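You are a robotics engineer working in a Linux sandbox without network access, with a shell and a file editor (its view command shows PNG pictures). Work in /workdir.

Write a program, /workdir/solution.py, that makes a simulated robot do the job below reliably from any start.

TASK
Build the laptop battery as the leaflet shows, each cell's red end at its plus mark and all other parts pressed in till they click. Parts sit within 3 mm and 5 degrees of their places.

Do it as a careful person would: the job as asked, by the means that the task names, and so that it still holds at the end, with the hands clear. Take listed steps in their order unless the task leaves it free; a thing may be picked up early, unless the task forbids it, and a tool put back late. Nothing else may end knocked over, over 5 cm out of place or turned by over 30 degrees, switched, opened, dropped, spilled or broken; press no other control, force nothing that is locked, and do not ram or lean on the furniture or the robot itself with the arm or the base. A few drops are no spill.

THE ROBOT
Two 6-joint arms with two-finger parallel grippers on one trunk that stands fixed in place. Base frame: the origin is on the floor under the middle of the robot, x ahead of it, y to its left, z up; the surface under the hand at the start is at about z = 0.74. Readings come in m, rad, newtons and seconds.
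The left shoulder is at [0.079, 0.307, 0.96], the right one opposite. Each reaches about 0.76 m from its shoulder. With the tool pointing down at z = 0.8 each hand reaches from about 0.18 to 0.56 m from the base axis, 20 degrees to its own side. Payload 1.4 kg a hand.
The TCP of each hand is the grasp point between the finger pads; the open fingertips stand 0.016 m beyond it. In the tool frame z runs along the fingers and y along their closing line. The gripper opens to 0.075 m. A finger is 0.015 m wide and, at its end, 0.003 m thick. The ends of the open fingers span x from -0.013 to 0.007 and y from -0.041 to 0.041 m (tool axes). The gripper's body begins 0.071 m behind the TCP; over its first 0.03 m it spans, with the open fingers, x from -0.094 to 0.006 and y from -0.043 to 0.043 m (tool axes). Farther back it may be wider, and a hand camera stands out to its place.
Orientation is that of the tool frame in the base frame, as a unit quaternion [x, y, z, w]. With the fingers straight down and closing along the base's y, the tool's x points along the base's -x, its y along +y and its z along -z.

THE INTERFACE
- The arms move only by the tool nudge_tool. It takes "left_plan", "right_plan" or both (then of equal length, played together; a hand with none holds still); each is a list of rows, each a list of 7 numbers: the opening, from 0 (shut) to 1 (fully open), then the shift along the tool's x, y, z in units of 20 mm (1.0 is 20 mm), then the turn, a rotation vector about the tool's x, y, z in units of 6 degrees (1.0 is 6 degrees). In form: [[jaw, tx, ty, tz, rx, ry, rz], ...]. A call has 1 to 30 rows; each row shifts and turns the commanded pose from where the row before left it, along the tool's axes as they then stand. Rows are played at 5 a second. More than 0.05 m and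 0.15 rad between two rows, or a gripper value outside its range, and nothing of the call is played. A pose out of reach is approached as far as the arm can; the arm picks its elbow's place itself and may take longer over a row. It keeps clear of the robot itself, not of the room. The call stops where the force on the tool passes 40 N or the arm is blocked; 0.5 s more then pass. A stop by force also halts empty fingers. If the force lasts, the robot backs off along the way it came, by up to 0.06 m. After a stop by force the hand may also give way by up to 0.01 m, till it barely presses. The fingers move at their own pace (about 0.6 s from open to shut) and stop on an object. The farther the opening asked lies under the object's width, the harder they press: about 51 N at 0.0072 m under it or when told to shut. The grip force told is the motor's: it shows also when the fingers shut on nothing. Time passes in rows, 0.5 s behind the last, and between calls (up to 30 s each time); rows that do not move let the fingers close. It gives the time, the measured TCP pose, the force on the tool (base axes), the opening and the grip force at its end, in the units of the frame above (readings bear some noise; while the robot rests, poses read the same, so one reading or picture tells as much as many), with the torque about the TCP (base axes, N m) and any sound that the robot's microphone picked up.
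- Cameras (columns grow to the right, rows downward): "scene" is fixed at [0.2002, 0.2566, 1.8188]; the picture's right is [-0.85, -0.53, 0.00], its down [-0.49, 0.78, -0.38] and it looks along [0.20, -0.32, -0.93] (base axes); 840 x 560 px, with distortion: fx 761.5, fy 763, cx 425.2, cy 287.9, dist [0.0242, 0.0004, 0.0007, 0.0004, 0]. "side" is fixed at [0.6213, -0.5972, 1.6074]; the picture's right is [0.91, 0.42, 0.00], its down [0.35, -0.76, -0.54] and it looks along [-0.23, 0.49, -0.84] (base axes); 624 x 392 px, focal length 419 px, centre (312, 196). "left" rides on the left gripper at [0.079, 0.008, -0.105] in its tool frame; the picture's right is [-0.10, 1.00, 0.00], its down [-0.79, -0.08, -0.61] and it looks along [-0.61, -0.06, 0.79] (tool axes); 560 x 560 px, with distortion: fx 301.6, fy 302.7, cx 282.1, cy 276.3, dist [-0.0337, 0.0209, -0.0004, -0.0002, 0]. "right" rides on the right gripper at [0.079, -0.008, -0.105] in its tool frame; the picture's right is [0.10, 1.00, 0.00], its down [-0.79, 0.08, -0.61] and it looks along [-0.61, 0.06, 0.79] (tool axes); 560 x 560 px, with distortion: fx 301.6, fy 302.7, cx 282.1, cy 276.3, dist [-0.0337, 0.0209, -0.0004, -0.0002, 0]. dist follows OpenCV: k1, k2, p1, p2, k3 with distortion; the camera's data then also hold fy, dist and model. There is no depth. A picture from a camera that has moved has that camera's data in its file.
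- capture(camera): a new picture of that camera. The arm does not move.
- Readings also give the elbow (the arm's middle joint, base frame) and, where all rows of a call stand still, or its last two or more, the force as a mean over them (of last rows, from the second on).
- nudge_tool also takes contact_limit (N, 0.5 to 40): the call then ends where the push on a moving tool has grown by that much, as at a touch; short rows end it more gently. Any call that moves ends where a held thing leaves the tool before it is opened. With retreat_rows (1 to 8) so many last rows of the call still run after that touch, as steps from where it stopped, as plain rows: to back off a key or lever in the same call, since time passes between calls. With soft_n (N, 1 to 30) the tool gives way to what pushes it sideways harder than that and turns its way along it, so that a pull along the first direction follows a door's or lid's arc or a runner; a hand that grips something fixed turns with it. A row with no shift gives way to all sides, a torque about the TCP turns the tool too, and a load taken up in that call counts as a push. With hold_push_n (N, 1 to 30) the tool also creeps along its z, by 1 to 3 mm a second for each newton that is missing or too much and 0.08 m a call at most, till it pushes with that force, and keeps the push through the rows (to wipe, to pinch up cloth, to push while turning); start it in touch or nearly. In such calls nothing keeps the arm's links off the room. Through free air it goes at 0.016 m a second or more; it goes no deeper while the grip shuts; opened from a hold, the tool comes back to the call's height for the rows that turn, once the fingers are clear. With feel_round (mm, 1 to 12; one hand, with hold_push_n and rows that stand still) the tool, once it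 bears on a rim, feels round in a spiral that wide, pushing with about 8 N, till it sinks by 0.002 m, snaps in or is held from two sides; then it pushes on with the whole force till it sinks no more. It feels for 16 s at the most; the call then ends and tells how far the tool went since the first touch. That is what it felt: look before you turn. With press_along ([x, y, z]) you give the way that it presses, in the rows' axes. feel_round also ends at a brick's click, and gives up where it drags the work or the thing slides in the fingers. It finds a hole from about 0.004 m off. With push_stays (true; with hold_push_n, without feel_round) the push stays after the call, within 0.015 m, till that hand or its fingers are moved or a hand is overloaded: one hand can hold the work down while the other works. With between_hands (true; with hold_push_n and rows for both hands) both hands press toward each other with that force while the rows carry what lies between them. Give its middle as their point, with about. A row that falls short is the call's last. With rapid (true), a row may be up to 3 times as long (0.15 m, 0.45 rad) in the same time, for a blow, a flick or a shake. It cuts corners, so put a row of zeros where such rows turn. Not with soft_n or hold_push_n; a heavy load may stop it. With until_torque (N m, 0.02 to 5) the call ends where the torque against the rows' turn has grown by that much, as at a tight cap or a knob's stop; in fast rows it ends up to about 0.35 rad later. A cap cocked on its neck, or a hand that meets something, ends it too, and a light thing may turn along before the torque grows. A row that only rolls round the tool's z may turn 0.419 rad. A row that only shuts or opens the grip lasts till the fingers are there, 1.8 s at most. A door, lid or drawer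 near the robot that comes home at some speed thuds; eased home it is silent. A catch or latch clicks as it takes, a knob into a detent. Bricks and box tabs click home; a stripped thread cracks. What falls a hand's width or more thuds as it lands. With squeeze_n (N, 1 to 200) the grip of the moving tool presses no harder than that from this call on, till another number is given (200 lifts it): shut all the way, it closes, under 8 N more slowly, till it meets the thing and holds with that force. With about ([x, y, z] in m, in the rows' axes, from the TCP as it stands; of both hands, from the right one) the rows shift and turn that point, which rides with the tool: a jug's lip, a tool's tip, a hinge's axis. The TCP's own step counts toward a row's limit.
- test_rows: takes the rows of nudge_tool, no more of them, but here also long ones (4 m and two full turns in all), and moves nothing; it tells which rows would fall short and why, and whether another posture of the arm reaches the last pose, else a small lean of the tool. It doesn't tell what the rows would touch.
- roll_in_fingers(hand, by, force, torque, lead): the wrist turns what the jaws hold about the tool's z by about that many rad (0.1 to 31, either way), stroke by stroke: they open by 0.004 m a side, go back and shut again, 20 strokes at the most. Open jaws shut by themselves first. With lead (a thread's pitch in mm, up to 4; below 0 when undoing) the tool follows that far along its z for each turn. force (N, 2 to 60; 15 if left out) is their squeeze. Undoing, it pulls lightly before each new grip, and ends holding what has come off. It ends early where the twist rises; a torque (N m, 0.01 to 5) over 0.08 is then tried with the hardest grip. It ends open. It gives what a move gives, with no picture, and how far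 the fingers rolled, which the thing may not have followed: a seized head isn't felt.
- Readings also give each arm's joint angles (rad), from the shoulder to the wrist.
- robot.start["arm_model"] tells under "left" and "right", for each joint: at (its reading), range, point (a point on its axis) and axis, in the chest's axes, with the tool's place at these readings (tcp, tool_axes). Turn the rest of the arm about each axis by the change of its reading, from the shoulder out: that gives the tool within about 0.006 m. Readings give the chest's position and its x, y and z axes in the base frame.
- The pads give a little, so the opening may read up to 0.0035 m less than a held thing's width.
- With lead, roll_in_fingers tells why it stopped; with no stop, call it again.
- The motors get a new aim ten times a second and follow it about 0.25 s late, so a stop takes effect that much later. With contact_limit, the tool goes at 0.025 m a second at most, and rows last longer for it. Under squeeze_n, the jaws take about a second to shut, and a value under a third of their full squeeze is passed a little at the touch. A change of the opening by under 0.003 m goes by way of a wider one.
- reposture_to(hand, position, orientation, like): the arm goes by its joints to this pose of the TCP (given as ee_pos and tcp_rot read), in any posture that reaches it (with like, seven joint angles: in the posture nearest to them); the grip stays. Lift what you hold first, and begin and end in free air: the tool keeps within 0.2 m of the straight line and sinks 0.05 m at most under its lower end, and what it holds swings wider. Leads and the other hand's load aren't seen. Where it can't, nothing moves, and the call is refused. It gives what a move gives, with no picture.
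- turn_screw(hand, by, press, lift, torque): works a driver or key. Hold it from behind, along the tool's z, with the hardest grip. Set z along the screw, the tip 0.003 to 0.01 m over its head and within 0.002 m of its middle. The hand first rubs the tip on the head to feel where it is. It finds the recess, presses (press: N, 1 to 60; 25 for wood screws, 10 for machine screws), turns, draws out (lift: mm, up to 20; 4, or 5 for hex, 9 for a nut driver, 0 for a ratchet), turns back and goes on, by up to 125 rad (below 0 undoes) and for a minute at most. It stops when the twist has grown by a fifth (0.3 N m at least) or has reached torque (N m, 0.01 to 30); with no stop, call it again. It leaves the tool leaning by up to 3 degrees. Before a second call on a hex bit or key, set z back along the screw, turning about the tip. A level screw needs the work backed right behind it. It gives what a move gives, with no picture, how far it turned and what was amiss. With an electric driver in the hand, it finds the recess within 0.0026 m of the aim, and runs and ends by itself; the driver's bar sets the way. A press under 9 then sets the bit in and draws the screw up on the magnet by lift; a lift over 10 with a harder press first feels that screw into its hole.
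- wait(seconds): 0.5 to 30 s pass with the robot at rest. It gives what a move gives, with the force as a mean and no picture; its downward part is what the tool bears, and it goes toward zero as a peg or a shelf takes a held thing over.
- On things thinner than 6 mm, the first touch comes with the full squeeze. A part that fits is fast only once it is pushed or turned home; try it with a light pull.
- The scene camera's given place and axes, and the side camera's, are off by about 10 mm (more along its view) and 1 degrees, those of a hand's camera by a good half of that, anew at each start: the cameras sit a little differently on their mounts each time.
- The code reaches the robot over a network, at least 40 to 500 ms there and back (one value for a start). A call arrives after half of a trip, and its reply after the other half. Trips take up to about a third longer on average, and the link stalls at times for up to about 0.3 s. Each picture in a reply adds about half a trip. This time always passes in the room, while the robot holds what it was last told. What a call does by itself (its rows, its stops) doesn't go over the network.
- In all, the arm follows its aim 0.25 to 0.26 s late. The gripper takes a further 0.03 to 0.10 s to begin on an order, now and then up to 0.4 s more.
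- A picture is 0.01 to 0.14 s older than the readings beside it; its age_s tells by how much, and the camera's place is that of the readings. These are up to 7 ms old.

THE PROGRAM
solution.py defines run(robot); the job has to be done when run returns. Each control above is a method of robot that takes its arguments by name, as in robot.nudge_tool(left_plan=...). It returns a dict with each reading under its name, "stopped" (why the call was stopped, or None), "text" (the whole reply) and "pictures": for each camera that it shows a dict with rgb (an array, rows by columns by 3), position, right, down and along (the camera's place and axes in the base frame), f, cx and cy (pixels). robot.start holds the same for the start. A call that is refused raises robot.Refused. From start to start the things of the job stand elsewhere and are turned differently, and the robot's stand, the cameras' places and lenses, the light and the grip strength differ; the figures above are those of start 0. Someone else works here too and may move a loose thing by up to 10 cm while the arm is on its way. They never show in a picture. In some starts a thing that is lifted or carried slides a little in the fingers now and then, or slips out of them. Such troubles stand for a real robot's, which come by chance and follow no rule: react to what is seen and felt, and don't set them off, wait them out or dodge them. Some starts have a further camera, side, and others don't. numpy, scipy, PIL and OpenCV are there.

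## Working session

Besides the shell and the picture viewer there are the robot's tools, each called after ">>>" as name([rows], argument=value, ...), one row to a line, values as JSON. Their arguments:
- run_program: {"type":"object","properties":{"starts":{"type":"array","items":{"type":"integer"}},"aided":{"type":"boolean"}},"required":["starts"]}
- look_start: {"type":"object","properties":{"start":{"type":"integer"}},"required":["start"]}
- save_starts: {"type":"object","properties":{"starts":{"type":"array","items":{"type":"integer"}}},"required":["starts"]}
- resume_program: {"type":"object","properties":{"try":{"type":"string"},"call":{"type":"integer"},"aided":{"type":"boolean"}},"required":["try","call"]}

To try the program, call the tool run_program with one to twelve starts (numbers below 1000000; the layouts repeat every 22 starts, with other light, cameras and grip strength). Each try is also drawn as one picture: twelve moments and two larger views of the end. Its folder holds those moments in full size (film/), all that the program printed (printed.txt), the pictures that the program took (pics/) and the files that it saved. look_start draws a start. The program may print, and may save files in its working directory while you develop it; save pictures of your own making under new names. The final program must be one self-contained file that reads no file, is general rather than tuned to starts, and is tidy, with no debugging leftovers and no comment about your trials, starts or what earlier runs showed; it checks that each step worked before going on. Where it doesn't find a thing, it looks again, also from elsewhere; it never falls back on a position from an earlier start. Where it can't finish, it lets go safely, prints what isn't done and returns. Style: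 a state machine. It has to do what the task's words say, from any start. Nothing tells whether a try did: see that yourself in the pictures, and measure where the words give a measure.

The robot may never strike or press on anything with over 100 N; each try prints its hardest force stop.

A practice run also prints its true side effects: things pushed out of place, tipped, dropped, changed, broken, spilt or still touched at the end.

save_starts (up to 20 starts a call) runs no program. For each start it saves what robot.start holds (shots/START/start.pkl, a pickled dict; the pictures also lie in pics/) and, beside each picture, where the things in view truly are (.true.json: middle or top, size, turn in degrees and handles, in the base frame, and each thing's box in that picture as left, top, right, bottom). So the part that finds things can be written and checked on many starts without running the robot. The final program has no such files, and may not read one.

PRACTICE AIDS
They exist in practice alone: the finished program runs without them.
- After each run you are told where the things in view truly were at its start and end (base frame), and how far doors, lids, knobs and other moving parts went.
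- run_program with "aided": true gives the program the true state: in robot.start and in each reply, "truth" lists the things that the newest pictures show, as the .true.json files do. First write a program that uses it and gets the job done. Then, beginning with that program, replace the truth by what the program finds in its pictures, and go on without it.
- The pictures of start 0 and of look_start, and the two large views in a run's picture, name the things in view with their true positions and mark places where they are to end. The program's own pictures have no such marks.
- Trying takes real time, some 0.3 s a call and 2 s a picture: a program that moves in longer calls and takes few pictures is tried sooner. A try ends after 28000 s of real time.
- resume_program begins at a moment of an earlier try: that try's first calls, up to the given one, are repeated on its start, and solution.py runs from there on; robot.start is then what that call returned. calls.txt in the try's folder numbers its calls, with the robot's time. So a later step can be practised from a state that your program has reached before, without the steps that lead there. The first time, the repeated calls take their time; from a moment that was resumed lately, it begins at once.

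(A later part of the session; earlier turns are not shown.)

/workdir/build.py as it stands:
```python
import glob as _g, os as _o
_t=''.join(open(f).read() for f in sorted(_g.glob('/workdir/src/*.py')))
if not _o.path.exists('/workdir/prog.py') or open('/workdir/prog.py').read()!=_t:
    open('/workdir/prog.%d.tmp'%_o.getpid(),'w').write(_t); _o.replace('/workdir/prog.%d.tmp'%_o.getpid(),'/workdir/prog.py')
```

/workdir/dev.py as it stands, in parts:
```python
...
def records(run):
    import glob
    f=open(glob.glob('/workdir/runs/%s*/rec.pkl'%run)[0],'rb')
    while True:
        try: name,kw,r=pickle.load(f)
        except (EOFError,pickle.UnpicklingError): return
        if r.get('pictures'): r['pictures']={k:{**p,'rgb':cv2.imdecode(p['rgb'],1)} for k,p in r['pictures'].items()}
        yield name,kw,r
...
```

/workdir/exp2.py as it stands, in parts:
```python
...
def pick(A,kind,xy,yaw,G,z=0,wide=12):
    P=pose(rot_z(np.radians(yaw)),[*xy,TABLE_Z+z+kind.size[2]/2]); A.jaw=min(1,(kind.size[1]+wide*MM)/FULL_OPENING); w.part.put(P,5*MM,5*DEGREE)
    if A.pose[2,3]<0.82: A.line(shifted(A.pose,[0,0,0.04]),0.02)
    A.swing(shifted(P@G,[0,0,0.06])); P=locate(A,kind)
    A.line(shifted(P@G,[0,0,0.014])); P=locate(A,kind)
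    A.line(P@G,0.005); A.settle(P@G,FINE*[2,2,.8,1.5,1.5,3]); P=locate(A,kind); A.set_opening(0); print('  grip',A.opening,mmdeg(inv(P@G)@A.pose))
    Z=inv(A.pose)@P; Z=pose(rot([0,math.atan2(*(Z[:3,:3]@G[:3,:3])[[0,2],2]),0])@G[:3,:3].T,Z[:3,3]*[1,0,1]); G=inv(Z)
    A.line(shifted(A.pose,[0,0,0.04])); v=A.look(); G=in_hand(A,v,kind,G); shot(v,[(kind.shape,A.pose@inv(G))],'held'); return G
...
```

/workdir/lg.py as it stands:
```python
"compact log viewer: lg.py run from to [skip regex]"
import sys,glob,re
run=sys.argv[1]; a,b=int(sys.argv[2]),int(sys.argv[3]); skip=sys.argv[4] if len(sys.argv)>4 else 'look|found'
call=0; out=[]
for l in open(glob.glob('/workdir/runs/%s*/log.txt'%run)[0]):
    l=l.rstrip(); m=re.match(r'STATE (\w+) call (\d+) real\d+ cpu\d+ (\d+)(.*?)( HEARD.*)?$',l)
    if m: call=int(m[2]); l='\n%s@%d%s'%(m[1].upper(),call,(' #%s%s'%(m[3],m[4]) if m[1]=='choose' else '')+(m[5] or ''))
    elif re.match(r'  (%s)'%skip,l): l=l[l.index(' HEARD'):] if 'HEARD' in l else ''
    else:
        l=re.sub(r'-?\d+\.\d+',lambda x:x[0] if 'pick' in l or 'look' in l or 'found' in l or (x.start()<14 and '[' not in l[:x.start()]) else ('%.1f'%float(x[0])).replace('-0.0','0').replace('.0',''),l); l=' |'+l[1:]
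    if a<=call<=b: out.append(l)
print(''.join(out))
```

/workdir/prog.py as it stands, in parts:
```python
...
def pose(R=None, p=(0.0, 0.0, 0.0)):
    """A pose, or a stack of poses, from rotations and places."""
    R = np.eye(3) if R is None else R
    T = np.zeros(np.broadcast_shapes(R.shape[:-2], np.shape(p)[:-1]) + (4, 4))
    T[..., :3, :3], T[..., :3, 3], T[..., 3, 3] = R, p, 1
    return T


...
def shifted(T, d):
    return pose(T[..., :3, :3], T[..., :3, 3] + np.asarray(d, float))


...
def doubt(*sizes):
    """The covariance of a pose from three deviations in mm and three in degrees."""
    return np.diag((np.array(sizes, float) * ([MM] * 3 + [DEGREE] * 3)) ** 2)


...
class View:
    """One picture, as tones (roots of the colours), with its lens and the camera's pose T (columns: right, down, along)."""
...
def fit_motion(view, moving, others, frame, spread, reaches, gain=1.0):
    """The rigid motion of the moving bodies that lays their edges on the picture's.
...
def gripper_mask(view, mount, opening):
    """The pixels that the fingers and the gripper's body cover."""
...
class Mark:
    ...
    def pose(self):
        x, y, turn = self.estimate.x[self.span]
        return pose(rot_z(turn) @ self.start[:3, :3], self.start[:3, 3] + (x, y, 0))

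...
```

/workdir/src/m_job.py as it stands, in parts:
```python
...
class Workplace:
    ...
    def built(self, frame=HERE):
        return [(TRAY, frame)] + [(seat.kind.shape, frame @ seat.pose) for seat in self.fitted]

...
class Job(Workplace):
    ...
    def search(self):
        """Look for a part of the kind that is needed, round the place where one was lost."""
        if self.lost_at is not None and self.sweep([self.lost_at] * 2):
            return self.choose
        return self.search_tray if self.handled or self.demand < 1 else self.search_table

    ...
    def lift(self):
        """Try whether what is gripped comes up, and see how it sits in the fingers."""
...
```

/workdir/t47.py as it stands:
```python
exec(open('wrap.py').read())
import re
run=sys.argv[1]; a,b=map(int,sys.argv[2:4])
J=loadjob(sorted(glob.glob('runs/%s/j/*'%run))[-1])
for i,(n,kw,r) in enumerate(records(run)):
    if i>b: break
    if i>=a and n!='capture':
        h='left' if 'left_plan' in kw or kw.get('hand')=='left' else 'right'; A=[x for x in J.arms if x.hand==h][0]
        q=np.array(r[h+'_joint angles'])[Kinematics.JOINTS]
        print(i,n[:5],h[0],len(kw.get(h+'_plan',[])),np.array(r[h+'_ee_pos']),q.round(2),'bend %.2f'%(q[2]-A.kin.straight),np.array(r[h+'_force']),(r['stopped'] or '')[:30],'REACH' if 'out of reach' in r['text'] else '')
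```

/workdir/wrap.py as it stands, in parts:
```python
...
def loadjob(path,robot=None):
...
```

```bash
cd /workdir; python ev.py 051
```

```text
051_start100 | 0:plate@0 r | 1:plate@123 r | 3:plate@198 stg49 SET_D@212 | 5:block@296 cost40 h2.7/0.5 r TAKE_@329 SET_D@341 astray23 moved Jolt('the fingers do not get round the part') RECOV@361 SEARC@366 SEARC@374 SEARC@452 moved moved POP astray20 astray22 Jolt('the arm does not get to its goal') RECOV@532 SEARC@538 moved Jolt('the fingers do not get round the part') RECOV@592 stg40 SEARC@600 stg100 SEARC@668 SEARC@709 stg105 SEARC@773 SEARC@833 stg108 SEARC@901 stg115 SEARC@958 stg110 SEARC@1009 stg58 SEARC@1017 SEARC@1076 stg104 stg108 SEARC@1113 stg111 SEARC@1121 stg174 SEARC@1156 stg99 SEARC@1210 stg99 SEARC@1218
051_start104 | 2:plate@150 r | 3:plate@187 stg67 SET_D@206 r | 4:board@243 h-1.7/0.8 r | 5:block@284 r | 8:cell@393 t | 10:cell@458 stg30 SET_D@472 | 11:cell@508 stg37 h2.7/0.4 SET_D@524 h0.3/0.3 t | 12:cell@568 stg52 SET_D@585 | 13:cell@619 stg49 SET_D@633 | 14:lid@669 cost67 cost86 astray26 POP h-0.9/0.1 SET_D@700 h-0.9/0.1 MEND@709 a a a a a a a a a a a a a a a a a a a a a a a p | 15:tab@963 r3 | 16:tab@1000 stg50 SET_D@1013 | 17:pad@1059 h0.2/0.2 | 18:pad@1096 stg43 h2.8/1.0 SET_D@1112 POP a
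051_start105 | 1:plate@115 h2.0/1.0 r POP | 4:board@226 cost50 POP | 5:block@263 MEND@263 a a a | 8:cell@392 h-1.7/0.5 SET_D@412 h-2.0/0.7 | 12:cell@525 h0.1/0.3 | 14:lid@575 h-2.2/0.9 p p TAKE_@617 SET_D@630 ins p | 15:tab@677 SEARC@679
051_start106 | 3:plate@186 stg32 SET_D@201 | 4:board@246 r3 | 8:cell@394 POP | 9:cell@438 MEND@438 a t a t | 12:cell@538 h1.7/0.6 | 13:cell@563 POP | 14:lid@595 MEND@595 a a h-1.8/0.8 p | 15:tab@656 r3 | 16:tab@698 stg30 SET_D@711 | 18:pad@785 stg56 h5.1/0.8 SET_D@798
051_start107 | 2:plate@147 stg30 SET_D@164 | 3:plate@209 stg35 SET_D@225 | 5:block@307 r2 | 13:cell@538 h4.1/0.7 SET_D@551 h0.8/0.3 | 15:tab@636 SEARC@639 r2 | 18:pad@746 stg85 EMPTY stg97 EMPTY stg100 SEARC@778 stg41 SEARC@805 stg186 SET_D@858 h1.0/0.2
051_start108 | 1:plate@122 POP | 2:plate@162 r7 ins r8 | 3:plate@223 stg48 SET_D@240 | 5:block@315 r ins r3 ins r ins | 7:senso@424 stg40 SET_D@438 r4 ins | 9:cell@521 SET_D@540 ins POP | 10:cell@575 MEND@575 a t a t | 11:cell@631 h-2.4/0.5 SET_D@648 ins | 12:cell@684 h-0.3/0.3 h-0.1/0.3 h-0.0/0.2 POP | 13:cell@709 MEND@709 a t | 17:pad@858 r | 18:pad@886 h3.0/0.8
051_start109 | 1:plate@119 r | 3:plate@191 stg48 h2.0/0.9 SET_D@206 POP | 4:board@258 r3 | 12:cell@525 h-1.9/0.5 | 14:lid@579 POP p POP TAKE_@614 SET_D@626 MEND@636 a a a a ins p
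051_start91 | 2:plate@150 r | 3:plate@186 r6 | 4:board@231 r7 | 5:block@274 r | 6:gauge@304 r5 ins | 8:cell@382 h0.2/0.3 | 9:cell@423 POP t | 10:cell@459 MEND@459 a t a t | 11:cell@505 t | 12:cell@539 h-0.4/0.3 | 13:cell@567 POP | 14:lid@597 MEND@597 a a p | 16:tab@693 stg42 SET_D@707 | 18:pad@788 stg71 h3.0/0.8 SET_D@802
051_start94 | 3:plate@179 stg50 SET_D@194 | 5:block@269 h0.0/0.2 | 8:cell@368 POP | 9:cell@396 MEND@396 a t a t | 18:pad@684 stg31 SET_D@697 POP
051_start96 | 0:plate@0 r3 | 2:plate@171 r6 | 3:plate@217 stg88 h-1.8/0.6 SET_D@232 | 4:board@276 r4 POP r ins r9 ins r9 ins r9 ins SET_D@345 MEND@354 a a ins r4 | 5:block@411 r3 ins r2 ins r3 | 7:senso@514 stg104 SET_D@529 | 8:cell@577 SET_D@596 | 11:cell@690 h0.9/0.3 POP t | 12:cell@738 MEND@738 a t | 16:tab@874 h1.8/0.8 | 18:pad@946 moved moved moved moved ins
051_start97 | 3:plate@186 stg45 SET_D@200 | 6:gauge@309 r3 | 7:senso@346 r2 | 11:cell@458 POP t POP TAKE_@496 cost42 SEARC@513 SET_D@543 MEND@552 a t ins | 13:cell@618 POP | 14:lid@646 MEND@646 a a h-2.1/1.0 p | 16:tab@736 h3.9/0.8 SET_D@751
```

```bash
cd /workdir; python lg.py 051_start100 296 366 "found" | cut -c1-1100
```

```text
TICK_OFF@296
CHOOSE@296 #5 connector block | pick left 40.5 direct [0.251 -0.031 0.749] yaw 70 tilt 30 toolyaw -120 open 23.5 w 7.0 along 3
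APPROACH@296 | look [-0.219 -0.067 0.015] pic300 ([0.258, -0.025, 0.749], 75.0, 0) | locate 0.462 [3.6 -0.4 2.8 0.1 -0.1 0.7] | share 0.657
GRIP@300 | look [-0.158 -0.059 0.026] pic302 ([0.258, -0.025, 0.749], 75.0, 0) | locate 0.405 [5.3 -0.8 3 0.3 -0.4 0.4] | share 0.5 | gripped 0.0057 [-0.1 0.5 0.3 -0.1 0 0.1]
LIFT@308 | lifted [0.3 -0.5 13.5] [-0.5 -0.3 -1] | look [-0.158 -0.019 0.024] pic311 ([0.257, -0.026, 0.779], 64.0, 1) | hold 0.49 [2.7 0.5 0 0 0 -0.2] [4, 17]
CARRY@311 | look [-0.325 0.430 -0.101] pic315 ([0.43, 0.045, 0.787], 90.0, 1) | hold 0.464 [-0.2 -0.1 0 0 0 0] [16, 16]
INSERT@315 | look [-0.347 -0.027 -0.174] pic317 ([0.43, 0.045, 0.777], 90.0, 1) | hold 0.464 [0.1 -0.1 0 0 0 0.1] [13, 14] | settled [-0.1 0 11 0.2 0.1 0.2] F [-0.7 -0.4 0.7] | lowered [-0.5 -1.1 5.5 -0.1 0.2 0.1] F [-1 0.5 0.7] | rub [-0.7 0.1 0] [0.6 0 1.1 -0.1 0 -0.2] F [1.5 -1.2 0.6] | lowered [-0.3 -0.9 3.1 -0.1 0 -0.1] F [0.1 0.7 -0.1] | lowered [0 -0.6 1.9 -0.2 0.1 0.1] F [0.1 -0.1 0.8]
RELEASE@325 | opened
CHECK@328 | look [0.008 0.289 -0.198] pic329 ([0.431, 0.044, 0.759], 90.0, 0) | inspect 0.465 [6.7 -0.5 4.7 -0.8 -1.1 -0.1]
TAKE_BACK@329
CHOOSE@329 #5 connector block | pick left 1.66 direct [0.427 0.026 0.761] yaw 86 tilt 0 toolyaw -94 open 19.0 w 7.0 along 0
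APPROACH@329 | look [-0.089 0.318 -0.145] pic332 ([0.431, 0.044, 0.759], 90.0, 0) | locate 0.655 [3.3 -0.6 3.3 -1.7 -3 -0.2] | share 0.878
GRIP@332 | look [-0.389 0.384 -0.120] pic334 ([0.431, 0.044, 0.759], 90.0, 0) | locate 0.752 [2.4 -0.2 3.1 -1.4 -3 0.2] | share 0.905 | gripped 0.0064 [-0.8 -0.2 1.1 -0.1 -0.1 0.1] HEARD snap
LIFT@338 | lifted [-0.3 0 10] [0.1 0.4 -1.6] | look [-0.297 0.616 -0.104] pic341 ([0.431, 0.044, 0.78], 90.0, 1) | hold 0.604 [0.3 0.1 0 0 0 0] [228, 228]
SET_DOWN@341 | look [-0.301 0.614 -0.103] pic345 ([0.324, 0.17, 0.776], 120.0, 0) | hold 0.678 [0.1 0.1 0 0 0 0.1] [235, 233] | astray 23.1 0.8 2 | lowered [2.7 -1.9 19.6 -0.7 -0.8 0.1] F [0.1 -0.3 2.9] | opened
CHOOSE@351 #5 connector block | pick left 0.649 direct [0.330 0.163 0.749] yaw 116 tilt 0 toolyaw -64 open 19.0 w 7.0 along 0
APPROACH@351 | look [-0.298 0.616 -0.102] pic353 ([0.323, 0.172, 0.77], 119.0, 0) | locate 0.537 [-15.1 3.4 0.7 1.1 -0.9 -1.1] | share 0.901
CHOOSE@353 #5 connector block | pick left 0.638 direct [0.332 0.149 0.749] yaw 115 tilt 0 toolyaw -65 open 19.0 w 7.0 along -0
APPROACH@353 | look [-0.299 0.624 -0.104] pic355 ([0.323, 0.172, 0.77], 119.0, 0) | locate 0.498 [-2.2 -1.3 -0.8 0.2 0.2 -0.1] | share 0.849
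GRIP@355 | look [-0.295 0.626 -0.105] pic357 ([0.323, 0.172, 0.768], 118.0, 6) | locate 0.299 [-0.3 -2 0.8 0.3 -1 -0.6] | share 0.84 | JOLT Jolt('the fingers do not get round the part')
RECOVER@361
CHOOSE@362 #5 connector block | pick right 15 direct [0.333 0.149 0.749] yaw 115 tilt 24 toolyaw -245 open 19.0 w 7.0 along 0
APPROACH@362 | look [-0.308 0.635 -0.104] pic366 ([0.323, 0.172, 0.769], 119.0, 0) | locate 0.0474 [22.6 5.5 -0.2 0.5 1 -15.5]
SEARCH@366 | look [-0.308 0.634 -0.104] pic370 | look [-0.307 0.637 -0.103] pic372 ([0.323, 0.172, 0.769], 119.0, 0)
```

```bash
cd /workdir && python lg.py 051_start104 669 963 | cut -c1-900; python lg.py 051_start94 684 963 | cut -c1-400
```

```text
TICK_OFF@669
CHOOSE@669 #14 lid | pick right 67 direct [0.618 -0.066 0.747] yaw -90 tilt 30 toolyaw -100 open 72.9 w 55.6 along 50
APPROACH@669 | locate 0.481 [-0.6 0.5 0.8 0.2 0.2 0.3] | share 0.873
GRIP@673 | locate 0.501 [0.1 0.2 1.2 0.8 0.1 0] | share 0.83 | gripped 0.0563 [-0.9 -1.1 1.2 0.5 0.4 0.2]
LIFT@679 | lifted [-2.9 -0.4 5.8] [0 -0.5 -1.2]
LET_LIE@681
CHOOSE@683 #14 lid | pick right 86.3 direct [0.619 -0.065 0.747] yaw -89 tilt 30 toolyaw -99 open 72.9 w 55.6 along 50
APPROACH@683 | locate 0.528 [-1 2.8 0.9 0.4 0.1 -8.6] | share 0.878
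GRIP@687 | locate 0.525 [0.2 0.1 1.5 0.6 0 0.1] | share 0.844 | gripped 0.0557 [2 2.6 -2.4 -0.5 0.7 -1.3]
LIFT@696 | astray 26.3 5.5 1.6 HEARD pop, pop | lifted [-62.5 -27.5 28.7] [0.1 -0.1 0] | hold 0.132 [-0.9 -0.4 0.7 0.1 -1.6 -0.1] [41, 42]
SET_DOWN@700 | hold 0.134 [-0.9 -0.3 0 -0.7 0.5 -0.5] [43, 58] | lowered [-1.6 3.7 3.1 0.7 0.7 0] F [-2.3 -0.5 3.2] | opened
CHOOSE@709 #14 lid
MEND@709 | again contact plate 106 | tap 7 [-1.1 -0.5 -1.2] | tapped | again contact plate 35.5 | tap 7 [-0.9 -0.3 -1] | tapped | again protection board 63.7 | tap 7 [0 -1.5 -0.9] | tapped | again connector block -6 | tap 7 [-0.1 -0.7 -1] | tapped | again contact plate -35.5 | tap 7 [0 -0.5 -0.8] | tapped | again charge gauge -51.6 | tap 7 [4.1 -0.2 -1.1] HEARD snap | tapped | again heat sensor -89.4 | tap 7 [3.1 -3.6 -5.8] | tapped | again contact plate -106 | tap 7 [-1 0 -0.9] | tapped | again contact plate 106 | tap 9 [-1.3 -0.9 -1.2] | tapped | again contact plate 35.5 | tap 9 [-1.3 -0.8 -0.9] | tapped | again protection board 63.7 | tap 9 [-0.4 -1.1 -1.6] | tapped | again connector block -6 | tap 9 [-0.4 -0.5 -2.5] | tapped | again contact plate -35.5 | tap 9 [-0.3 -0.2 -0.5] | tapped | again charge gauge -51.6 | tap 9 [-0.3 -0.5 -1.3] | tapped | again heat sensor -89.4 | tap 9 [4.1
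CHOOSE@921 #14 lid | pick right 9.16 direct [0.399 -0.100 0.747] yaw -90 tilt 6 toolyaw -90 open 67.6 w 55.6 along 0
APPROACH@921 | locate 0.429 [-2.8 -5.6 1.2 0.5 0.2 5.1] | share 0.804
GRIP@924 | locate 0.318 [-0.3 -0.1 1.5 -0.1 0.2 0.1] | share 0.778 | gripped 0.0554 [-0.7 -0.8 0.4 0.1 -0.2 0.1]
LIFT@931 | lifted [-0.9 -0.4 13.2] [-0.8 0.7 -1] | hold 0.862 [-0.6 0 1.7 1.1 0.2 -0.2] [262, 263]
CARRY@934 | hold 0.788 [0 0 0.1 0.2 -0.1 0] [277, 278]
INSERT@938 | hold 0.815 [0.1 0 -0.2 -0.2 -0.1 0] [275, 275] | settled [0.1 1.3 13.7 0 -0.2 0] F [-2.5 -0.3 0.5]
RELEASE@944 | opened
CHECK@947
CHECK_LID@947 | inspect 0.447 [0 1.8 4.6 -7.3 0.1 0.1] | pinched 0.056 | inspect 0.436 [0.2 -0.8 0.5 0.4 0.3 0.4]
PRESS@955 | tap 6 [-0.5 -0.3 0.2] | tap 11 [-0.7 -0.6 -0.5] | tap 16 [-1.2 -1 -1.1] | tapped HEARD snap
TICK_OFF@963
CHOOSE@963 #15 locking tab | pick right 0.8 direct [0.342 -0.262 0.748] yaw 159 tilt 0 toolyaw -21 open 42.0 w 30.0 along 0
APPROACH@963 | locate 0.935 [-0.4 -0.3 0.6 0 1.1 0.5] | share 1

TICK_OFF@684
CHOOSE@684 #18 grey pad | pick right 31.2 STAGED [0.357 -0.249 0.744] yaw -152 tilt 0 toolyaw 28 open 23.2 w 11.2 along 0
APPROACH@684 | locate 0.736 [-0.8 -1.2 -0.3 -0.2 0.3 7.2] | share 0.958
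GRIP@688 | locate 0.709 [-0.4 -0.3 -0.5 -0.6 0.7 0.6] | share 0.796 | gripped 0.0098 [-0.6 0.2 -0.1 -0.1 0.1 -0.3]
LIFT@694 | lifted [0.3 0.2 13.2] [-0.9 0.5 -0.6] | hold 0.844 [0 -0.2 0 0 0 0] [73, 73]
SET_DOWN@697 | hold 0.675 [0.4 0.1 0 0 0 0] [39, 39] | lowered [-0.1 0.4 0 0.4 0 -0.1] F [-1.3 -0.3 2.2] | opened
CHOOSE@706 #18 grey pad | pick left 2.13e-15 direct [0.312 0.024 0.744] yaw -31 tilt 0 toolyaw -31 open 23.2 w 11.2 along 0
APPROACH@706 | locate 0.874 [0.6 -0.3 -0.1 -0.5 -0.3 0] | share 1
GRIP@710 | locate 0.716 [0.1 0.2 -0.5 -0.6 -0.2 0.3] | share 0.934 | gripped 0.0098 [1.4 0.2 0.5 -0.1 0.3 0.1]
LIFT@719 | lifted [-0.4 0.1 14.5] [-0.1 0.6 -0.6] | hold 0.6 [0.2 0 0 0 0 0] [64, 65]
CARRY@722 | hold 0.475 [0.2 0.2 0 0 0 -0.1] [52, 52]
INSERT@725 | hold 0.5 [0 0 0 0 0 0] [52, 82] | settled [-0.2 -0.9 4.7 -0.1 0 0.4] F [1.3 0.2 0.1] | lowered [0.3 0.7 0.8 -0.1 0 0] F [0.7 0.1 1.4]
RELEASE@732 | opened
CHECK@735 | inspect 0.89 [-0.2 0.7 1.4 0.3 -1 -7]
PRESS@736 | tap 6 [-0.7 1 -0.8] HEARD snap | tapped HEARD pop | inspect 0.707 [-0.5 0.1 0 0.1 -0.2 -2.3] | tap 8 [-2 1.3 -1.7] HEARD snap | tapped
TICK_OFF@749
CHOOSE@749 #19
FINISH@749
```

```bash
cd /workdir && export OMP_NUM_THREADS=1; python t47.py 051_start104 670 708; cat t55.py; cat t52.py
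```

```text
670 nudge r 4 [ 0.4973 -0.0257  0.8457] [ 0.67  1.01  0.88  1.06  1.7  -0.92] bend 0.64 [-0.5 -0.1 -0.7]  
671 nudge r 29 [ 0.6224 -0.1465  0.8399] [0.06 1.21 0.68 1.04 1.06 1.84] bend 0.44 [-3.5  0.2 -0.6]  
672 nudge r 4 [ 0.6197 -0.1474  0.806 ] [0.06 1.23 0.77 0.93 1.06 1.83] bend 0.53 [-1.2  0.   1.2]  
674 nudge r 6 [ 0.6255 -0.1308  0.7818] [0.09 1.32 0.69 0.91 1.07 1.86] bend 0.45 [-3.  -0.5  0.3]  
676 nudge r 8 [ 0.628  -0.1194  0.7621] [0.11 1.42 0.58 0.93 1.07 1.88] bend 0.34 [-2.5  0.3  0.6]  
677 nudge r 2 [ 0.6281 -0.1195  0.7611] [0.11 1.41 0.6  0.91 1.07 1.88] bend 0.36 [ 0.8 -1.3 -0.7]  
678 nudge r 2 [ 0.6281 -0.1192  0.7608] [0.11 1.4  0.61 0.9  1.07 1.88] bend 0.37 [ 2.6  0.  -0.4]  
679 nudge r 2 [ 0.6261 -0.1192  0.7607] [0.11 1.4  0.62 0.91 1.06 1.88] bend 0.38 [ 1.1 -0.2  0.3]  
680 nudge r 4 [ 0.6233 -0.1199  0.7667] [0.11 1.39 0.61 0.94 1.07 1.88] bend 0.37 [ 0.  -0.5 -1.2]  
681 nudge r 4 [ 0.6257 -0.1197  0.7599] [0.11 1.41 0.6  0.92 1.06 1.88] bend 0.36 [-3.1 -0.9  1.4]  
682 nudge r 2 [ 0.6277 -0.1195  0.7603] [0.11 1.42 0.59 0.92 1.06 1.88] bend 0.35 [ 0.3 -0.2  2. ]  
683 nudge r 9 [ 0.6235 -0.1415  0.7934] [0.07 1.3  0.69 0.95 1.06 1.84] bend 0.45 [ 2.8  0.7 -0.7]  
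684 nudge r 5 [ 0.6204 -0.1436  0.8378] [0.07 1.22 0.68 1.05 1.05 1.84] bend 0.44 [ 0.8  0.7 -1.3]  
685 nudge r 4 [ 0.6188 -0.146   0.8397] [0.06 1.22 0.67 1.06 1.06 1.83] bend 0.43 [-0.4  0.8 -1.3]  
686 nudge r 5 [ 0.6214 -0.1458  0.8053] [0.06 1.26 0.72 0.96 1.06 1.83] bend 0.48 [1.1 0.3 1.2]  
688 nudge r 8 [ 0.619  -0.1269  0.782 ] [0.11 1.15 1.04 0.65 1.12 2.04] bend 0.80 [ 3.5 -0.3 -1.3]  
690 nudge r 8 [ 0.6226 -0.12    0.7686] [0.13 1.21 0.98 0.66 1.12 2.05] bend 0.74 [-5.  -2.4  3.8]  
691 nudge r 2 [ 0.6222 -0.1199  0.7685] [0.13 1.21 0.98 0.66 1.12 2.05] bend 0.74 [-0.2 -3.4  5.1]  
692 nudge r 2 [ 0.6222 -0.1198  0.7685] [0.13 1.21 0.98 0.66 1.12 2.05] bend 0.74 [ 1.4 -3.2  4.2]  
693 nudge r 2 [ 0.6226 -0.1209  0.7694] [0.13 1.21 0.98 0.66 1.12 2.05] bend 0.74 [ 2.7 -0.3  1.7]  
694 nudge r 2 [ 0.6224 -0.1202  0.7686] [0.13 1.21 0.98 0.66 1.12 2.05] bend 0.74 [ 3.6 -0.3  7.2]  
695 nudge r 2 [ 0.6243 -0.1163  0.7658] [0.13 1.22 0.99 0.62 1.11 2.05] bend 0.75 [ 0.2 -0.1  1. ]  
696 nudge r 2 [ 0.6244 -0.1163  0.7657] [0.13 1.22 0.99 0.62 1.11 2.05] bend 0.75 [-1.2 -0.8  2.2]  
697 nudge r 15 [ 0.5615 -0.1465  0.7942] [0.09 0.86 1.62 0.27 1.11 2.01] bend 1.39 [ 3.8 -0.1  0.7]  
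698 repos r 0 [ 0.5627 -0.1455  0.7943] [0.09 0.86 1.63 0.26 1.11 2.01] bend 1.39 [ 0.1 -0.1  0. ]  
699 nudge r 5 [ 0.5572 -0.1475  0.8078] [0.09 0.81 1.65 0.29 1.11 2.01] bend 1.41 [ 2.2 -0.7 -1. ]  
701 nudge r 4 [ 0.5548 -0.1473  0.825 ] [0.09 0.77 1.63 0.36 1.11 2.01] bend 1.39 [ 0.8  0.  -0.8]  
702 nudge r 9 [ 0.4045 -0.158   0.8206] [0.06 0.56 1.98 0.6  1.04 1.64] bend 1.74 [ 1.7 -0.2 -1. ]  
703 nudge r 4 [ 0.4035 -0.1579  0.7954] [0.06 0.62 2.   0.51 1.04 1.64] bend 1.76 [-0.1 -0.2  0.6]  
705 nudge r 5 [ 0.4018 -0.1562  0.7736] [0.06 0.69 2.01 0.44 1.04 1.64] bend 1.77 [-0.4 -0.6  1.6]  
706 nudge r 6 [ 0.4068 -0.1528  0.7698] [0.06 0.71 2.   0.4  1.01 1.64] bend 1.77 [-2.3 -0.5  3.2]  
707 nudge r 2 [ 0.4074 -0.1533  0.7704] [0.06 0.71 2.   0.4  1.01 1.64] bend 1.77 [-0.9 -1.  -0.2]  
708 nudge r 2 [ 0.4074 -0.1532  0.7704] [0.06 0.71 2.   0.4  1.01 1.64] bend 1.77 [-1.2 -0.3  0.2]  
"t55.py run x y: far grips"
exec(open('wrap.py').read())
run=sys.argv[1]; J=loadjob(sorted(glob.glob('runs/%s/j/*_choose*'%run))[0])
part=min(J.loose,key=lambda p:np.linalg.norm(p.pose[:2,3]-[float(sys.argv[2]),float(sys.argv[3])]))
g=Grips(part.kind,part.pose); poses=part.pose@g.pick; A=J.around(part); arm=J.arms[int(part.pose[1,3]<0)]
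print(part.pose[:3,3],np.degrees(yaw_of(part.pose)),arm.kin.base)
bend=arm.bend(poses); room=arm.room(poses); low=placed(poses,BULK)[...,2].min(1)-TABLE_Z; rc=reach_cost(arm,poses,backed(poses,0.05))
for ax in (0,1):
    k=np.nonzero((g.axis==ax)&(low>-0.004)&(room>-0.05))[0]
    for i in k[np.argsort(-bend[k])][:6]:
        T=poses[i]; print(ax,'own %.0f reach %.0f bend %.2f room %.2f low %.1f tilt %.0f'%(g.cost[i],rc[i],bend[i],room[i],low[i]*1e3,np.degrees(np.arccos(-T[2,2]))),'z',np.round(T[:3,2],2),'x',np.round(T[:3,0],2))
"t52.py run kindword x y: cost breakdown of the best grips"
exec(open('wrap.py').read())
run=sys.argv[1]; J=loadjob(sorted(glob.glob('runs/%s/j/*_choose*'%run))[0])
part=min(J.loose,key=lambda p:np.linalg.norm(p.pose[:2,3]-[float(sys.argv[2]),float(sys.argv[3])]))
g=Grips(part.kind,part.pose); poses=part.pose@g.pick; A=J.around(part)
for arm in J.arms:
    rc=reach_cost(arm,poses,backed(poses,0.05)); 
    rc0=np.where(np.minimum(arm.room(poses),arm.room(backed(poses,.05)))>0.03,0,np.inf)
    for name,r in (('sight',rc),('nosight',rc0)):
        k=np.nonzero(np.isfinite(r))[0]
        if not len(k): print(arm.hand,name,'none'); continue
        risk=A.cost(poses[k],finger_points(g.opening[k]),4*MM); tot=g.cost[k]+r[k]+risk
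        for i in np.argsort(tot)[:4]:
            T=poses[k[i]]; f=placed(T[None],finger_points(g.opening[k[i]])); 
            print(arm.hand,name,len(k),'own %.0f reach %.0f risk %.0f'%(g.cost[k[i]],r[k[i]],risk[i]),'z',np.round(T[:3,2],2),'x',np.round(T[:3,0],2),'w',g.width[k[i]],'room %.2f'%arm.room(T),'beam f %.3f'%beam_gap(f)[0],'h %.3f'%J.table.at(J.table.near_heights,placed(T[None],BULK)).max())
```

```bash
cd /workdir && cat src/c_track.py | sed -n 95,215p; sed -n 60,150p src/g_cal.py
```

```text
        k = np.nonzero(np.minimum(a, b).max(1) <= np.maximum(a, b).min(1))[0]
        if not len(k):
            continue
        t, solid, axis = shape.cast(eye, rays[k])
        first = t < depth[k]
        k, t, solid, axis = k[first], t[first], solid[first], axis[first]
        facing = rays[k, axis] < 0
        level = np.maximum(T[2, axis] * np.where(facing, 1, -1), 0)
        if shape.round:
            normal = unit((eye + t[:, None] * rays[k]) * [0, 1, 1] + 1e-9)
            level = np.where(axis == 1, np.sqrt(np.maximum(normal @ T[2, :3], 0)), level)
            facing |= axis == 1
        depth[k], face[k] = t, number * 1000 + solid * 6 + axis * 2 + facing
        colour[k] = shape.colours[solid] * (SIDE_SHADE + level[:, None] * (1 - SIDE_SHADE))
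    return depth, face, colour


PROFILE = np.arange(-2.75, 2.8, 0.5)


def edge_matches(view, moving, others, reach, learn, most=700):
    """Match the colour profiles across the visible model edges with the picture.

    Gives the edge points, their normals in the picture, and each one's candidate shifts and their merits."""
    bodies = moving + others
    points, ways = [], []
    for shape, T in moving:
        P, W = shape.edges(apply(inv(T), view.T[:3, 3]))
        points.append(apply(T, P))
        ways.append(W @ T[:3, :3].T)
    points, ways = np.vstack(points), np.vstack(ways)
    C = apply(inv(view.T), points)
    uv = view.pixels(C)
    k = np.nonzero((C[:, 2] > 0.03) & view.clear(uv))[0]
    k = k[np.random.default_rng(0).permutation(len(k))[:5 * most]]
    k = k[cast(view, bodies, C[k] / C[k, 2:])[0] > C[k, 2] - 0.4 * MM]
    along = view.project(points[k] + 1e-4 * ways[k]) - uv[k]
    along /= np.maximum(np.linalg.norm(along, axis=1, keepdims=True), 1e-9)
    k, along = k[:most], along[:most]
    if len(k) < 6:
        return None
    points, uv, normal = points[k], uv[k], np.c_[-along[:, 1], along[:, 0]]
    spots = uv[:, None] + PROFILE[:, None] * normal[:, None]
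    _, face, colour = cast(view, bodies, view.sights(spots.reshape(-1, 2)))
    face, colour = face.reshape(len(k), -1), np.sqrt(colour.reshape(len(k), -1, 3) + 4)

    steps = int(2 * reach) + 1
    offsets = np.arange(-steps - 5.5, steps + 6) * 0.5
    seen = 0
    for side in (-1, 0, 1):
        at = (uv[:, None] + side * along[:, None] + offsets[:, None] * normal[:, None]).astype(np.float32)
        seen = seen + cv2.remap(view.tone, at[..., 0], at[..., 1], cv2.INTER_LINEAR,
                                borderMode=cv2.BORDER_REPLICATE) / 3
    here = seen[:, steps:steps + len(PROFILE)]
    if learn:
        padded = np.pad(face, ((0, 0), (2, 2)), mode="edge")
        core = (padded[:, :-4] == face) & (padded[:, 4:] == face) & (padded[:, 3:-1] == face)
        for f in np.unique(face[core]):
            if f >= 0 and (core & (face == f)).sum() >= 6:
                colour[face == f] = np.median(here[core & (face == f)], 0)
    behind = np.where((PROFILE < 0)[None, :, None], seen[:, None, 0], seen[:, None, -1])
    if learn:
        behind = np.where((PROFILE < 0)[None, :, None], here[:, None, 0], here[:, None, -1])
    colour = np.where((face < 0)[..., None], behind, colour)
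    model = (colour + 0.5 * (np.r_["1", colour[:, :1], colour[:, :-1]] + np.r_["1", colour[:, 1:], colour[:, -1:]])) / 2
    model -= model.mean(1, keepdims=True)
    energy = (model ** 2).sum((1, 2))
    real = (energy > 1.5) & (abs(colour[:, 5] - colour[:, 6]).sum(1) > 0.4)
    if real.sum() < 6:
        return None
    windows = np.lib.stride_tricks.sliding_window_view(seen[real], len(PROFILE), axis=1)
    windows = windows - windows.mean(3, keepdims=True)
    product = np.einsum("nsck,nkc->ns", windows, model[real])
    energy = energy[real, None]
    match = product / np.sqrt(energy * ((windows ** 2).sum((2, 3)) + 0.6 + 0.04 * energy))
    a, b, c = product[:, :-2], product[:, 1:-1], product[:, 2:]
    shift = 0.5 * (np.arange(1 - steps, steps) + np.clip(0.5 * (a - c) / np.minimum(a - 2 * b + c, -1e-6), -1, 1))
    merit = np.where((b > a) & (b >= c), np.clip((match[:, 1:-1] - 0.45) / 0.45, 0, 1) ** 2, 0)
    best = np.argsort(-merit, 1)[:, :4]
    return points[real], normal[real], np.take_along_axis(shift, best, 1), np.take_along_axis(merit, best, 1)


def fit_motion(view, moving, others, frame, spread, reaches, gain=1.0):
    """The rigid motion of the moving bodies that lays their edges on the picture's.

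    spread is its prior covariance (shift, turn) in the axes of frame. Gives the motion, the share of
    edge points that match, and the information matrix of the picture alone."""
    x, prior = np.zeros(6), np.linalg.inv(spread)
    share, information, back = 0.0, np.zeros((6, 6)), inv(frame)
    for turn, reach in enumerate(reaches):
        M = frame @ twist(x) @ back
        found = edge_matches(view, [(s, M @ T) for s, T in moving], others, reach, turn > 0 and reach < 4)
        if found is None:
            return M, 0.0, np.zeros((6, 6))
        points, normal, shift, merit = found
        local, uv = apply(inv(M @ frame), points), view.project(points)
        J = np.stack([((view.project(apply(frame @ twist(x + 1e-5 * e), local)) - uv) * normal).sum(1) / 1e-5
                      for e in np.eye(6)], 1)
        expected = np.zeros(len(J))
        if reach >= 4:
            grid = np.mgrid[-reach:reach + 0.1, -reach:reach + 0.1].reshape(2, -1)
            table = np.arange(-1.5 * reach, 1.5 * reach + 0.6, 0.5)
            votes = (merit[..., None] * np.exp(-0.5 * ((shift[..., None] - table) / (0.8 + reach / 8)) ** 2)).max(1)
            index = np.round((normal @ grid - table[0]) * 2).astype(int)
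            score = np.take_along_axis(votes, index, 1).sum(0) * (1 - 0.08 * (grid ** 2).sum(0) / reach ** 2)
            expected = normal @ grid[:, score.argmax()]
        for width in np.geomspace(max(reach / 3, 0.9), 0.6, 8):
            weight = merit * np.exp(-0.5 * ((shift - expected[:, None]) / width) ** 2)
            weight /= weight.sum(1, keepdims=True) + 0.15
            total = weight.sum(1)
            scale = gain / max(width, 0.8) ** 2
            information = scale * (J * total[:, None]).T @ J
            step = np.linalg.solve(information + prior, scale * J.T @ (weight * shift).sum(1) - prior @ x)
            expected = J @ step
        x += step
        share = ((merit > 0.25) & (abs(shift - expected[:, None]) < 1.0)).any(1).sum() / max(len(merit), 40)
    return frame @ twist(x) @ back, share, information


class Mark:
    """A thing that lies flat, in the filter: its shift and turn on its support."""

    def __init__(self, estimate):
        self.estimate, self.span, self.start = estimate, estimate.add(np.zeros(3)), np.eye(4)

    @property
    def pose(self):
        x, y, turn = self.estimate.x[self.span]
        return pose(rot_z(turn) @ self.start[:3, :3], self.start[:3, 3] + (x, y, 0))

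    def put(self, T, shift, turn):
        self.start = T.copy()
        self.estimate.fade(self.span, 0.0, (shift, shift, turn))

    def loosen(self, shift, turn):
        self.estimate.fade(self.span, 1.0, (shift, shift, turn))


class Calibration:
    """Where the tool truly is at given joint readings.

    The rows of its values: the arm's stand, the tool's seat, and for each joint an offset, the sag under weight,
    the backlash, a scale error, and a remainder that holds only near the present posture."""

    PRIOR = np.array([[3, 3, 3, 4, 4, 5], [1.5, 1.5, 1.5, 8, 8, 8], [15, 25, 25, 35, 35, 35],
                      [0.1, 2, 3, 15, 20, 1], [2, 2, 2, 2, 2, 2], [8, 8, 8, 8, 8, 8], [1, 1, 1.2, 2, 2, 2]]) * 1e-3
    MASSES = ((1, 1.2), (2, 1.0), (3, 0.45), (5, 0.9))
    NOISE = doubt(0.25, 0.25, 0.25, 0.1, 0.1, 0.1)

    def __init__(self, kinematics, estimate):
        self.kin = k = kinematics
        self.estimate, self.span = estimate, estimate.add(self.PRIOR.ravel())
        self.x[4] = -0.001
        self.centres = [(k.points[1] + k.points[2]) / 2, (k.points[2] + k.points[3]) / 2, k.points[4],
                        apply(k.tool, (-0.04, 0, -0.11))]
        self.usual_load = self.load(k.at)
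        self.last = k.at

    @property
    def x(self):
        return self.estimate.x[self.span].reshape(7, 6)

    def load(self, q):
        """The torque of the arm's weight on each joint."""
        frames = np.array(self.kin.frames(q))
        axes = np.einsum("jab,jb->ja", frames[:, :3, :3], self.kin.axes)
        points = np.einsum("jab,jb->ja", frames[:, :3, :3], self.kin.points) + frames[:, :3, 3]
        torque = np.zeros(6)
        for (link, mass), centre in zip(self.MASSES, self.centres):
            lever = apply(frames[link], centre) - points
            torque[:link + 1] += 9.81 * mass * (lever[:, 0] * axes[:, 1] - lever[:, 1] * axes[:, 0])[:link + 1]
        return torque

    def nearness(self, q):
        return math.exp(-np.linalg.norm(q - self.last) / 0.6)

    def factors(self, q, side):
        return np.array([np.ones(6), self.load(q) - self.usual_load, side, q - self.kin.at, np.full(6, self.nearness(q))])

    def true_pose(self, q, side):
        x = self.x
        return twist(x[0]) @ self.kin.forward(q + (x[2:] * self.factors(q, side)).sum(0)) @ twist(x[1])

    def as_read(self, T):
        """True poses, less the faults of the arm's stand and the tool's seat."""
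        return inv(twist(self.x[0])) @ T @ inv(twist(self.x[1]))

    def readings(self, T, side):
        """The joint readings at which the tool truly is at T."""
        true = self.kin.inverse(self.as_read(T))
        q = true - self.x[2]
        for _ in range(2):
            q = true - (self.x[2:] * self.factors(q, side)).sum(0)
        return q

    def slope(self, q, side):
        """How the tool's pose (in its own axes) changes with each fault."""
        factors = self.factors(q, side)
        true = q + (self.x[2:] * factors).sum(0)
        T = self.kin.forward(true)
        J = np.kron(np.eye(2), T[:3, :3].T) @ self.kin.jacobian(true)
        return np.hstack([carry(inv(T)), np.eye(6)] + [J * f for f in factors])

    def arrive(self, q):
        """Let the local remainder fade with the way travelled."""
        keep = self.nearness(q)
        self.estimate.fade(slice(self.span.stop - 6, self.span.stop), keep, math.sqrt(1 - keep ** 2) * self.PRIOR[6])
        self.last = q
```

```bash
cd /workdir && export OMP_NUM_THREADS=1; sed -n 60,90p dev.py; cat > t59.py <<'EOF'
exec(open('wrap.py').read())
import re
for d in sorted(glob.glob('runs/04[459]_*')+glob.glob('runs/051_*')+glob.glob('runs/048*')):
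    run=d.split('/')[1]; L=open(d+'/log.txt').read()
    calls=[]
    for m in re.finditer(r'STATE (?:take_back|search_tray) call \d+(?:(?!STATE (?:tick_off|carry)).)*?STATE lift[^\n]*\n(?:  [^\n]*\n)*STATE set_down call (\d+)',L,re.S): calls.append(int(m[1]))
    if not calls: continue
    calls=calls[:2]; pics={}
    off=int(re.search(r'call (\d+)',L)[1])
    for i,(n,kw,r) in enumerate(records(run)):
        if i+off in calls and n=='capture': pics[i+off]=r
        if i+off>max(calls): break
    for c in pics:
        try: J=loadjob(glob.glob(d+'/j/%04d_set_down*'%c)[0])
        except Exception as e: print(run,c,e); continue
        if not J.pick.part.askew: continue
        A=J.arm; view=View(pics[c]['pictures'][A.hand],A.balance); view.T=A.pose@A.mount; view.hidden=gripper_mask(view,A.mount,A.opening)
        start=J.pick.part.pose@J.pick.grip; moved=shifted(J.tray.pose,(A.pose-start)[:3,3])
        print(run,c,J.pick.part.kind.name,np.round((A.pose-start)[:3,3]*1e3),[round(fit_motion(view,J.built(T),[],T,doubt(2,2,2,1,1,1),[6,2])[1],2) for T in (J.tray.pose,moved)],flush=True)
EOF
timeout 500 python t59.py
```

```text
    while True:
        try: name,kw,r=pickle.load(f)
        except (EOFError,pickle.UnpicklingError): return
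        if r.get('pictures'): r['pictures']={k:{**p,'rgb':cv2.imdecode(p['rgb'],1)} for k,p in r['pictures'].items()}
        yield name,kw,r
def mmdeg(T): return (untwist(T)*[1000,1000,1000,57.3,57.3,57.3]).round(2)
def survey(s):
    import glob
    d=pickle.load(open(sorted(glob.glob('/workdir/runs/*_start%d/survey.pkl'%s))[-1],'rb'))
    for v in d['views']:
        if v.tone is None: v.tone=np.sqrt(v.rgb.astype(np.float32)+4); del v.rgb
        v.plain=None; v.tone=v.tone.astype(np.float32); v.median=cv2.medianBlur(cv2.resize(np.uint8(np.minimum(v.tone*14,255)),None,fx=.25,fy=.25,interpolation=cv2.INTER_AREA),19)/np.float32(14)
    return d
def u8(v): return np.clip(v.tone**2-4,0,255).astype(np.uint8)
import json,glob
def things(s):
    out={}
    for f in glob.glob('/workdir/shots/%d/pics/*.true.json'%(s%22)):
        t=json.load(open(f)); t=t if isinstance(t,list) else [v for v in t.values() if isinstance(v,list)][0]
        for x in t: out[(x['name'],tuple(x['centre']))]=x
    return list(out.values())
ALLK=[PLATE,BOARD,CONNECTOR,GAUGE,SENSOR,CELL,LID,TAB,PAD]
def kind_of(t): return [k for k in ALLK if k.name.split()[-1] in t['name']][0]
def tpose(t): return pose(rot_z(np.radians(t['yaw']+(90 if t['size'][1]>t['size'][0] else 0))),t['centre'])
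def crop(v,k,T,size=110,text=''):
    uv=v.project(apply(T,k.shape.corners)); c=uv.mean(0); r=max((uv.max(0)-uv.min(0)).max()*0.5+10,25); sc=size/2/r
    im=cv2.warpAffine(u8(v),np.array([[sc,0,size/2-sc*c[0]],[0,sc,size/2-sc*c[1]]]),(size,size),flags=cv2.INTER_CUBIC)
    for u in ((uv-c)*sc+size/2).astype(int): cv2.circle(im,tuple(map(int,u)),1,(255,0,255),-1)
    for th,col in ((3,(0,0,0)),(1,(255,255,0))): cv2.putText(im,text,(2,11),0,0.36,col,th)
    return im
class Replay:
044_start55 718 lid [-4. -2. 22.] [np.float64(0.12), np.float64(0.1)]
044_start56 638 lid [ 1. -2. 25.] [np.float64(0.21), np.float64(0.11)]
044_start57 370 contact plate [-1.  0. 31.] [np.float64(0.82), np.float64(0.28)]
044_start57 465 contact plate [-1.  0. 25.] [np.float64(0.82), np.float64(0.23)]
044_start61 674 lid [ 0.  1. 31.] [np.float64(0.15), np.float64(0.11)]
044_start61 705 lid [ 4. -5. 28.] [np.float64(0.26), np.float64(0.08)]
045_start79 885 lid [-4.  1. 26.] [np.float64(0.11), np.float64(0.12)]
045_start80 711 lid [-1. -0. 31.] [np.float64(0.18), np.float64(0.11)]
045_start81 520 cell [-0.  0. 29.] [np.float64(0.67), np.float64(0.22)]
048_start73 376 contact plate [ 4.  1. 29.] [np.float64(0.74), np.float64(0.22)]
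051_start100 341 connector block [-1. -0. 22.] [np.float64(0.34), np.float64(0.66)]
051_start105 630 lid [ 1. -3. 28.] [np.float64(0.13), np.float64(0.08)]
051_start109 626 lid [ 1. -1. 30.] [np.float64(0.1), np.float64(0.08)]
051_start97 543 cell [-2.  2. 25.] [np.float64(0.5), np.float64(0.16)]
```

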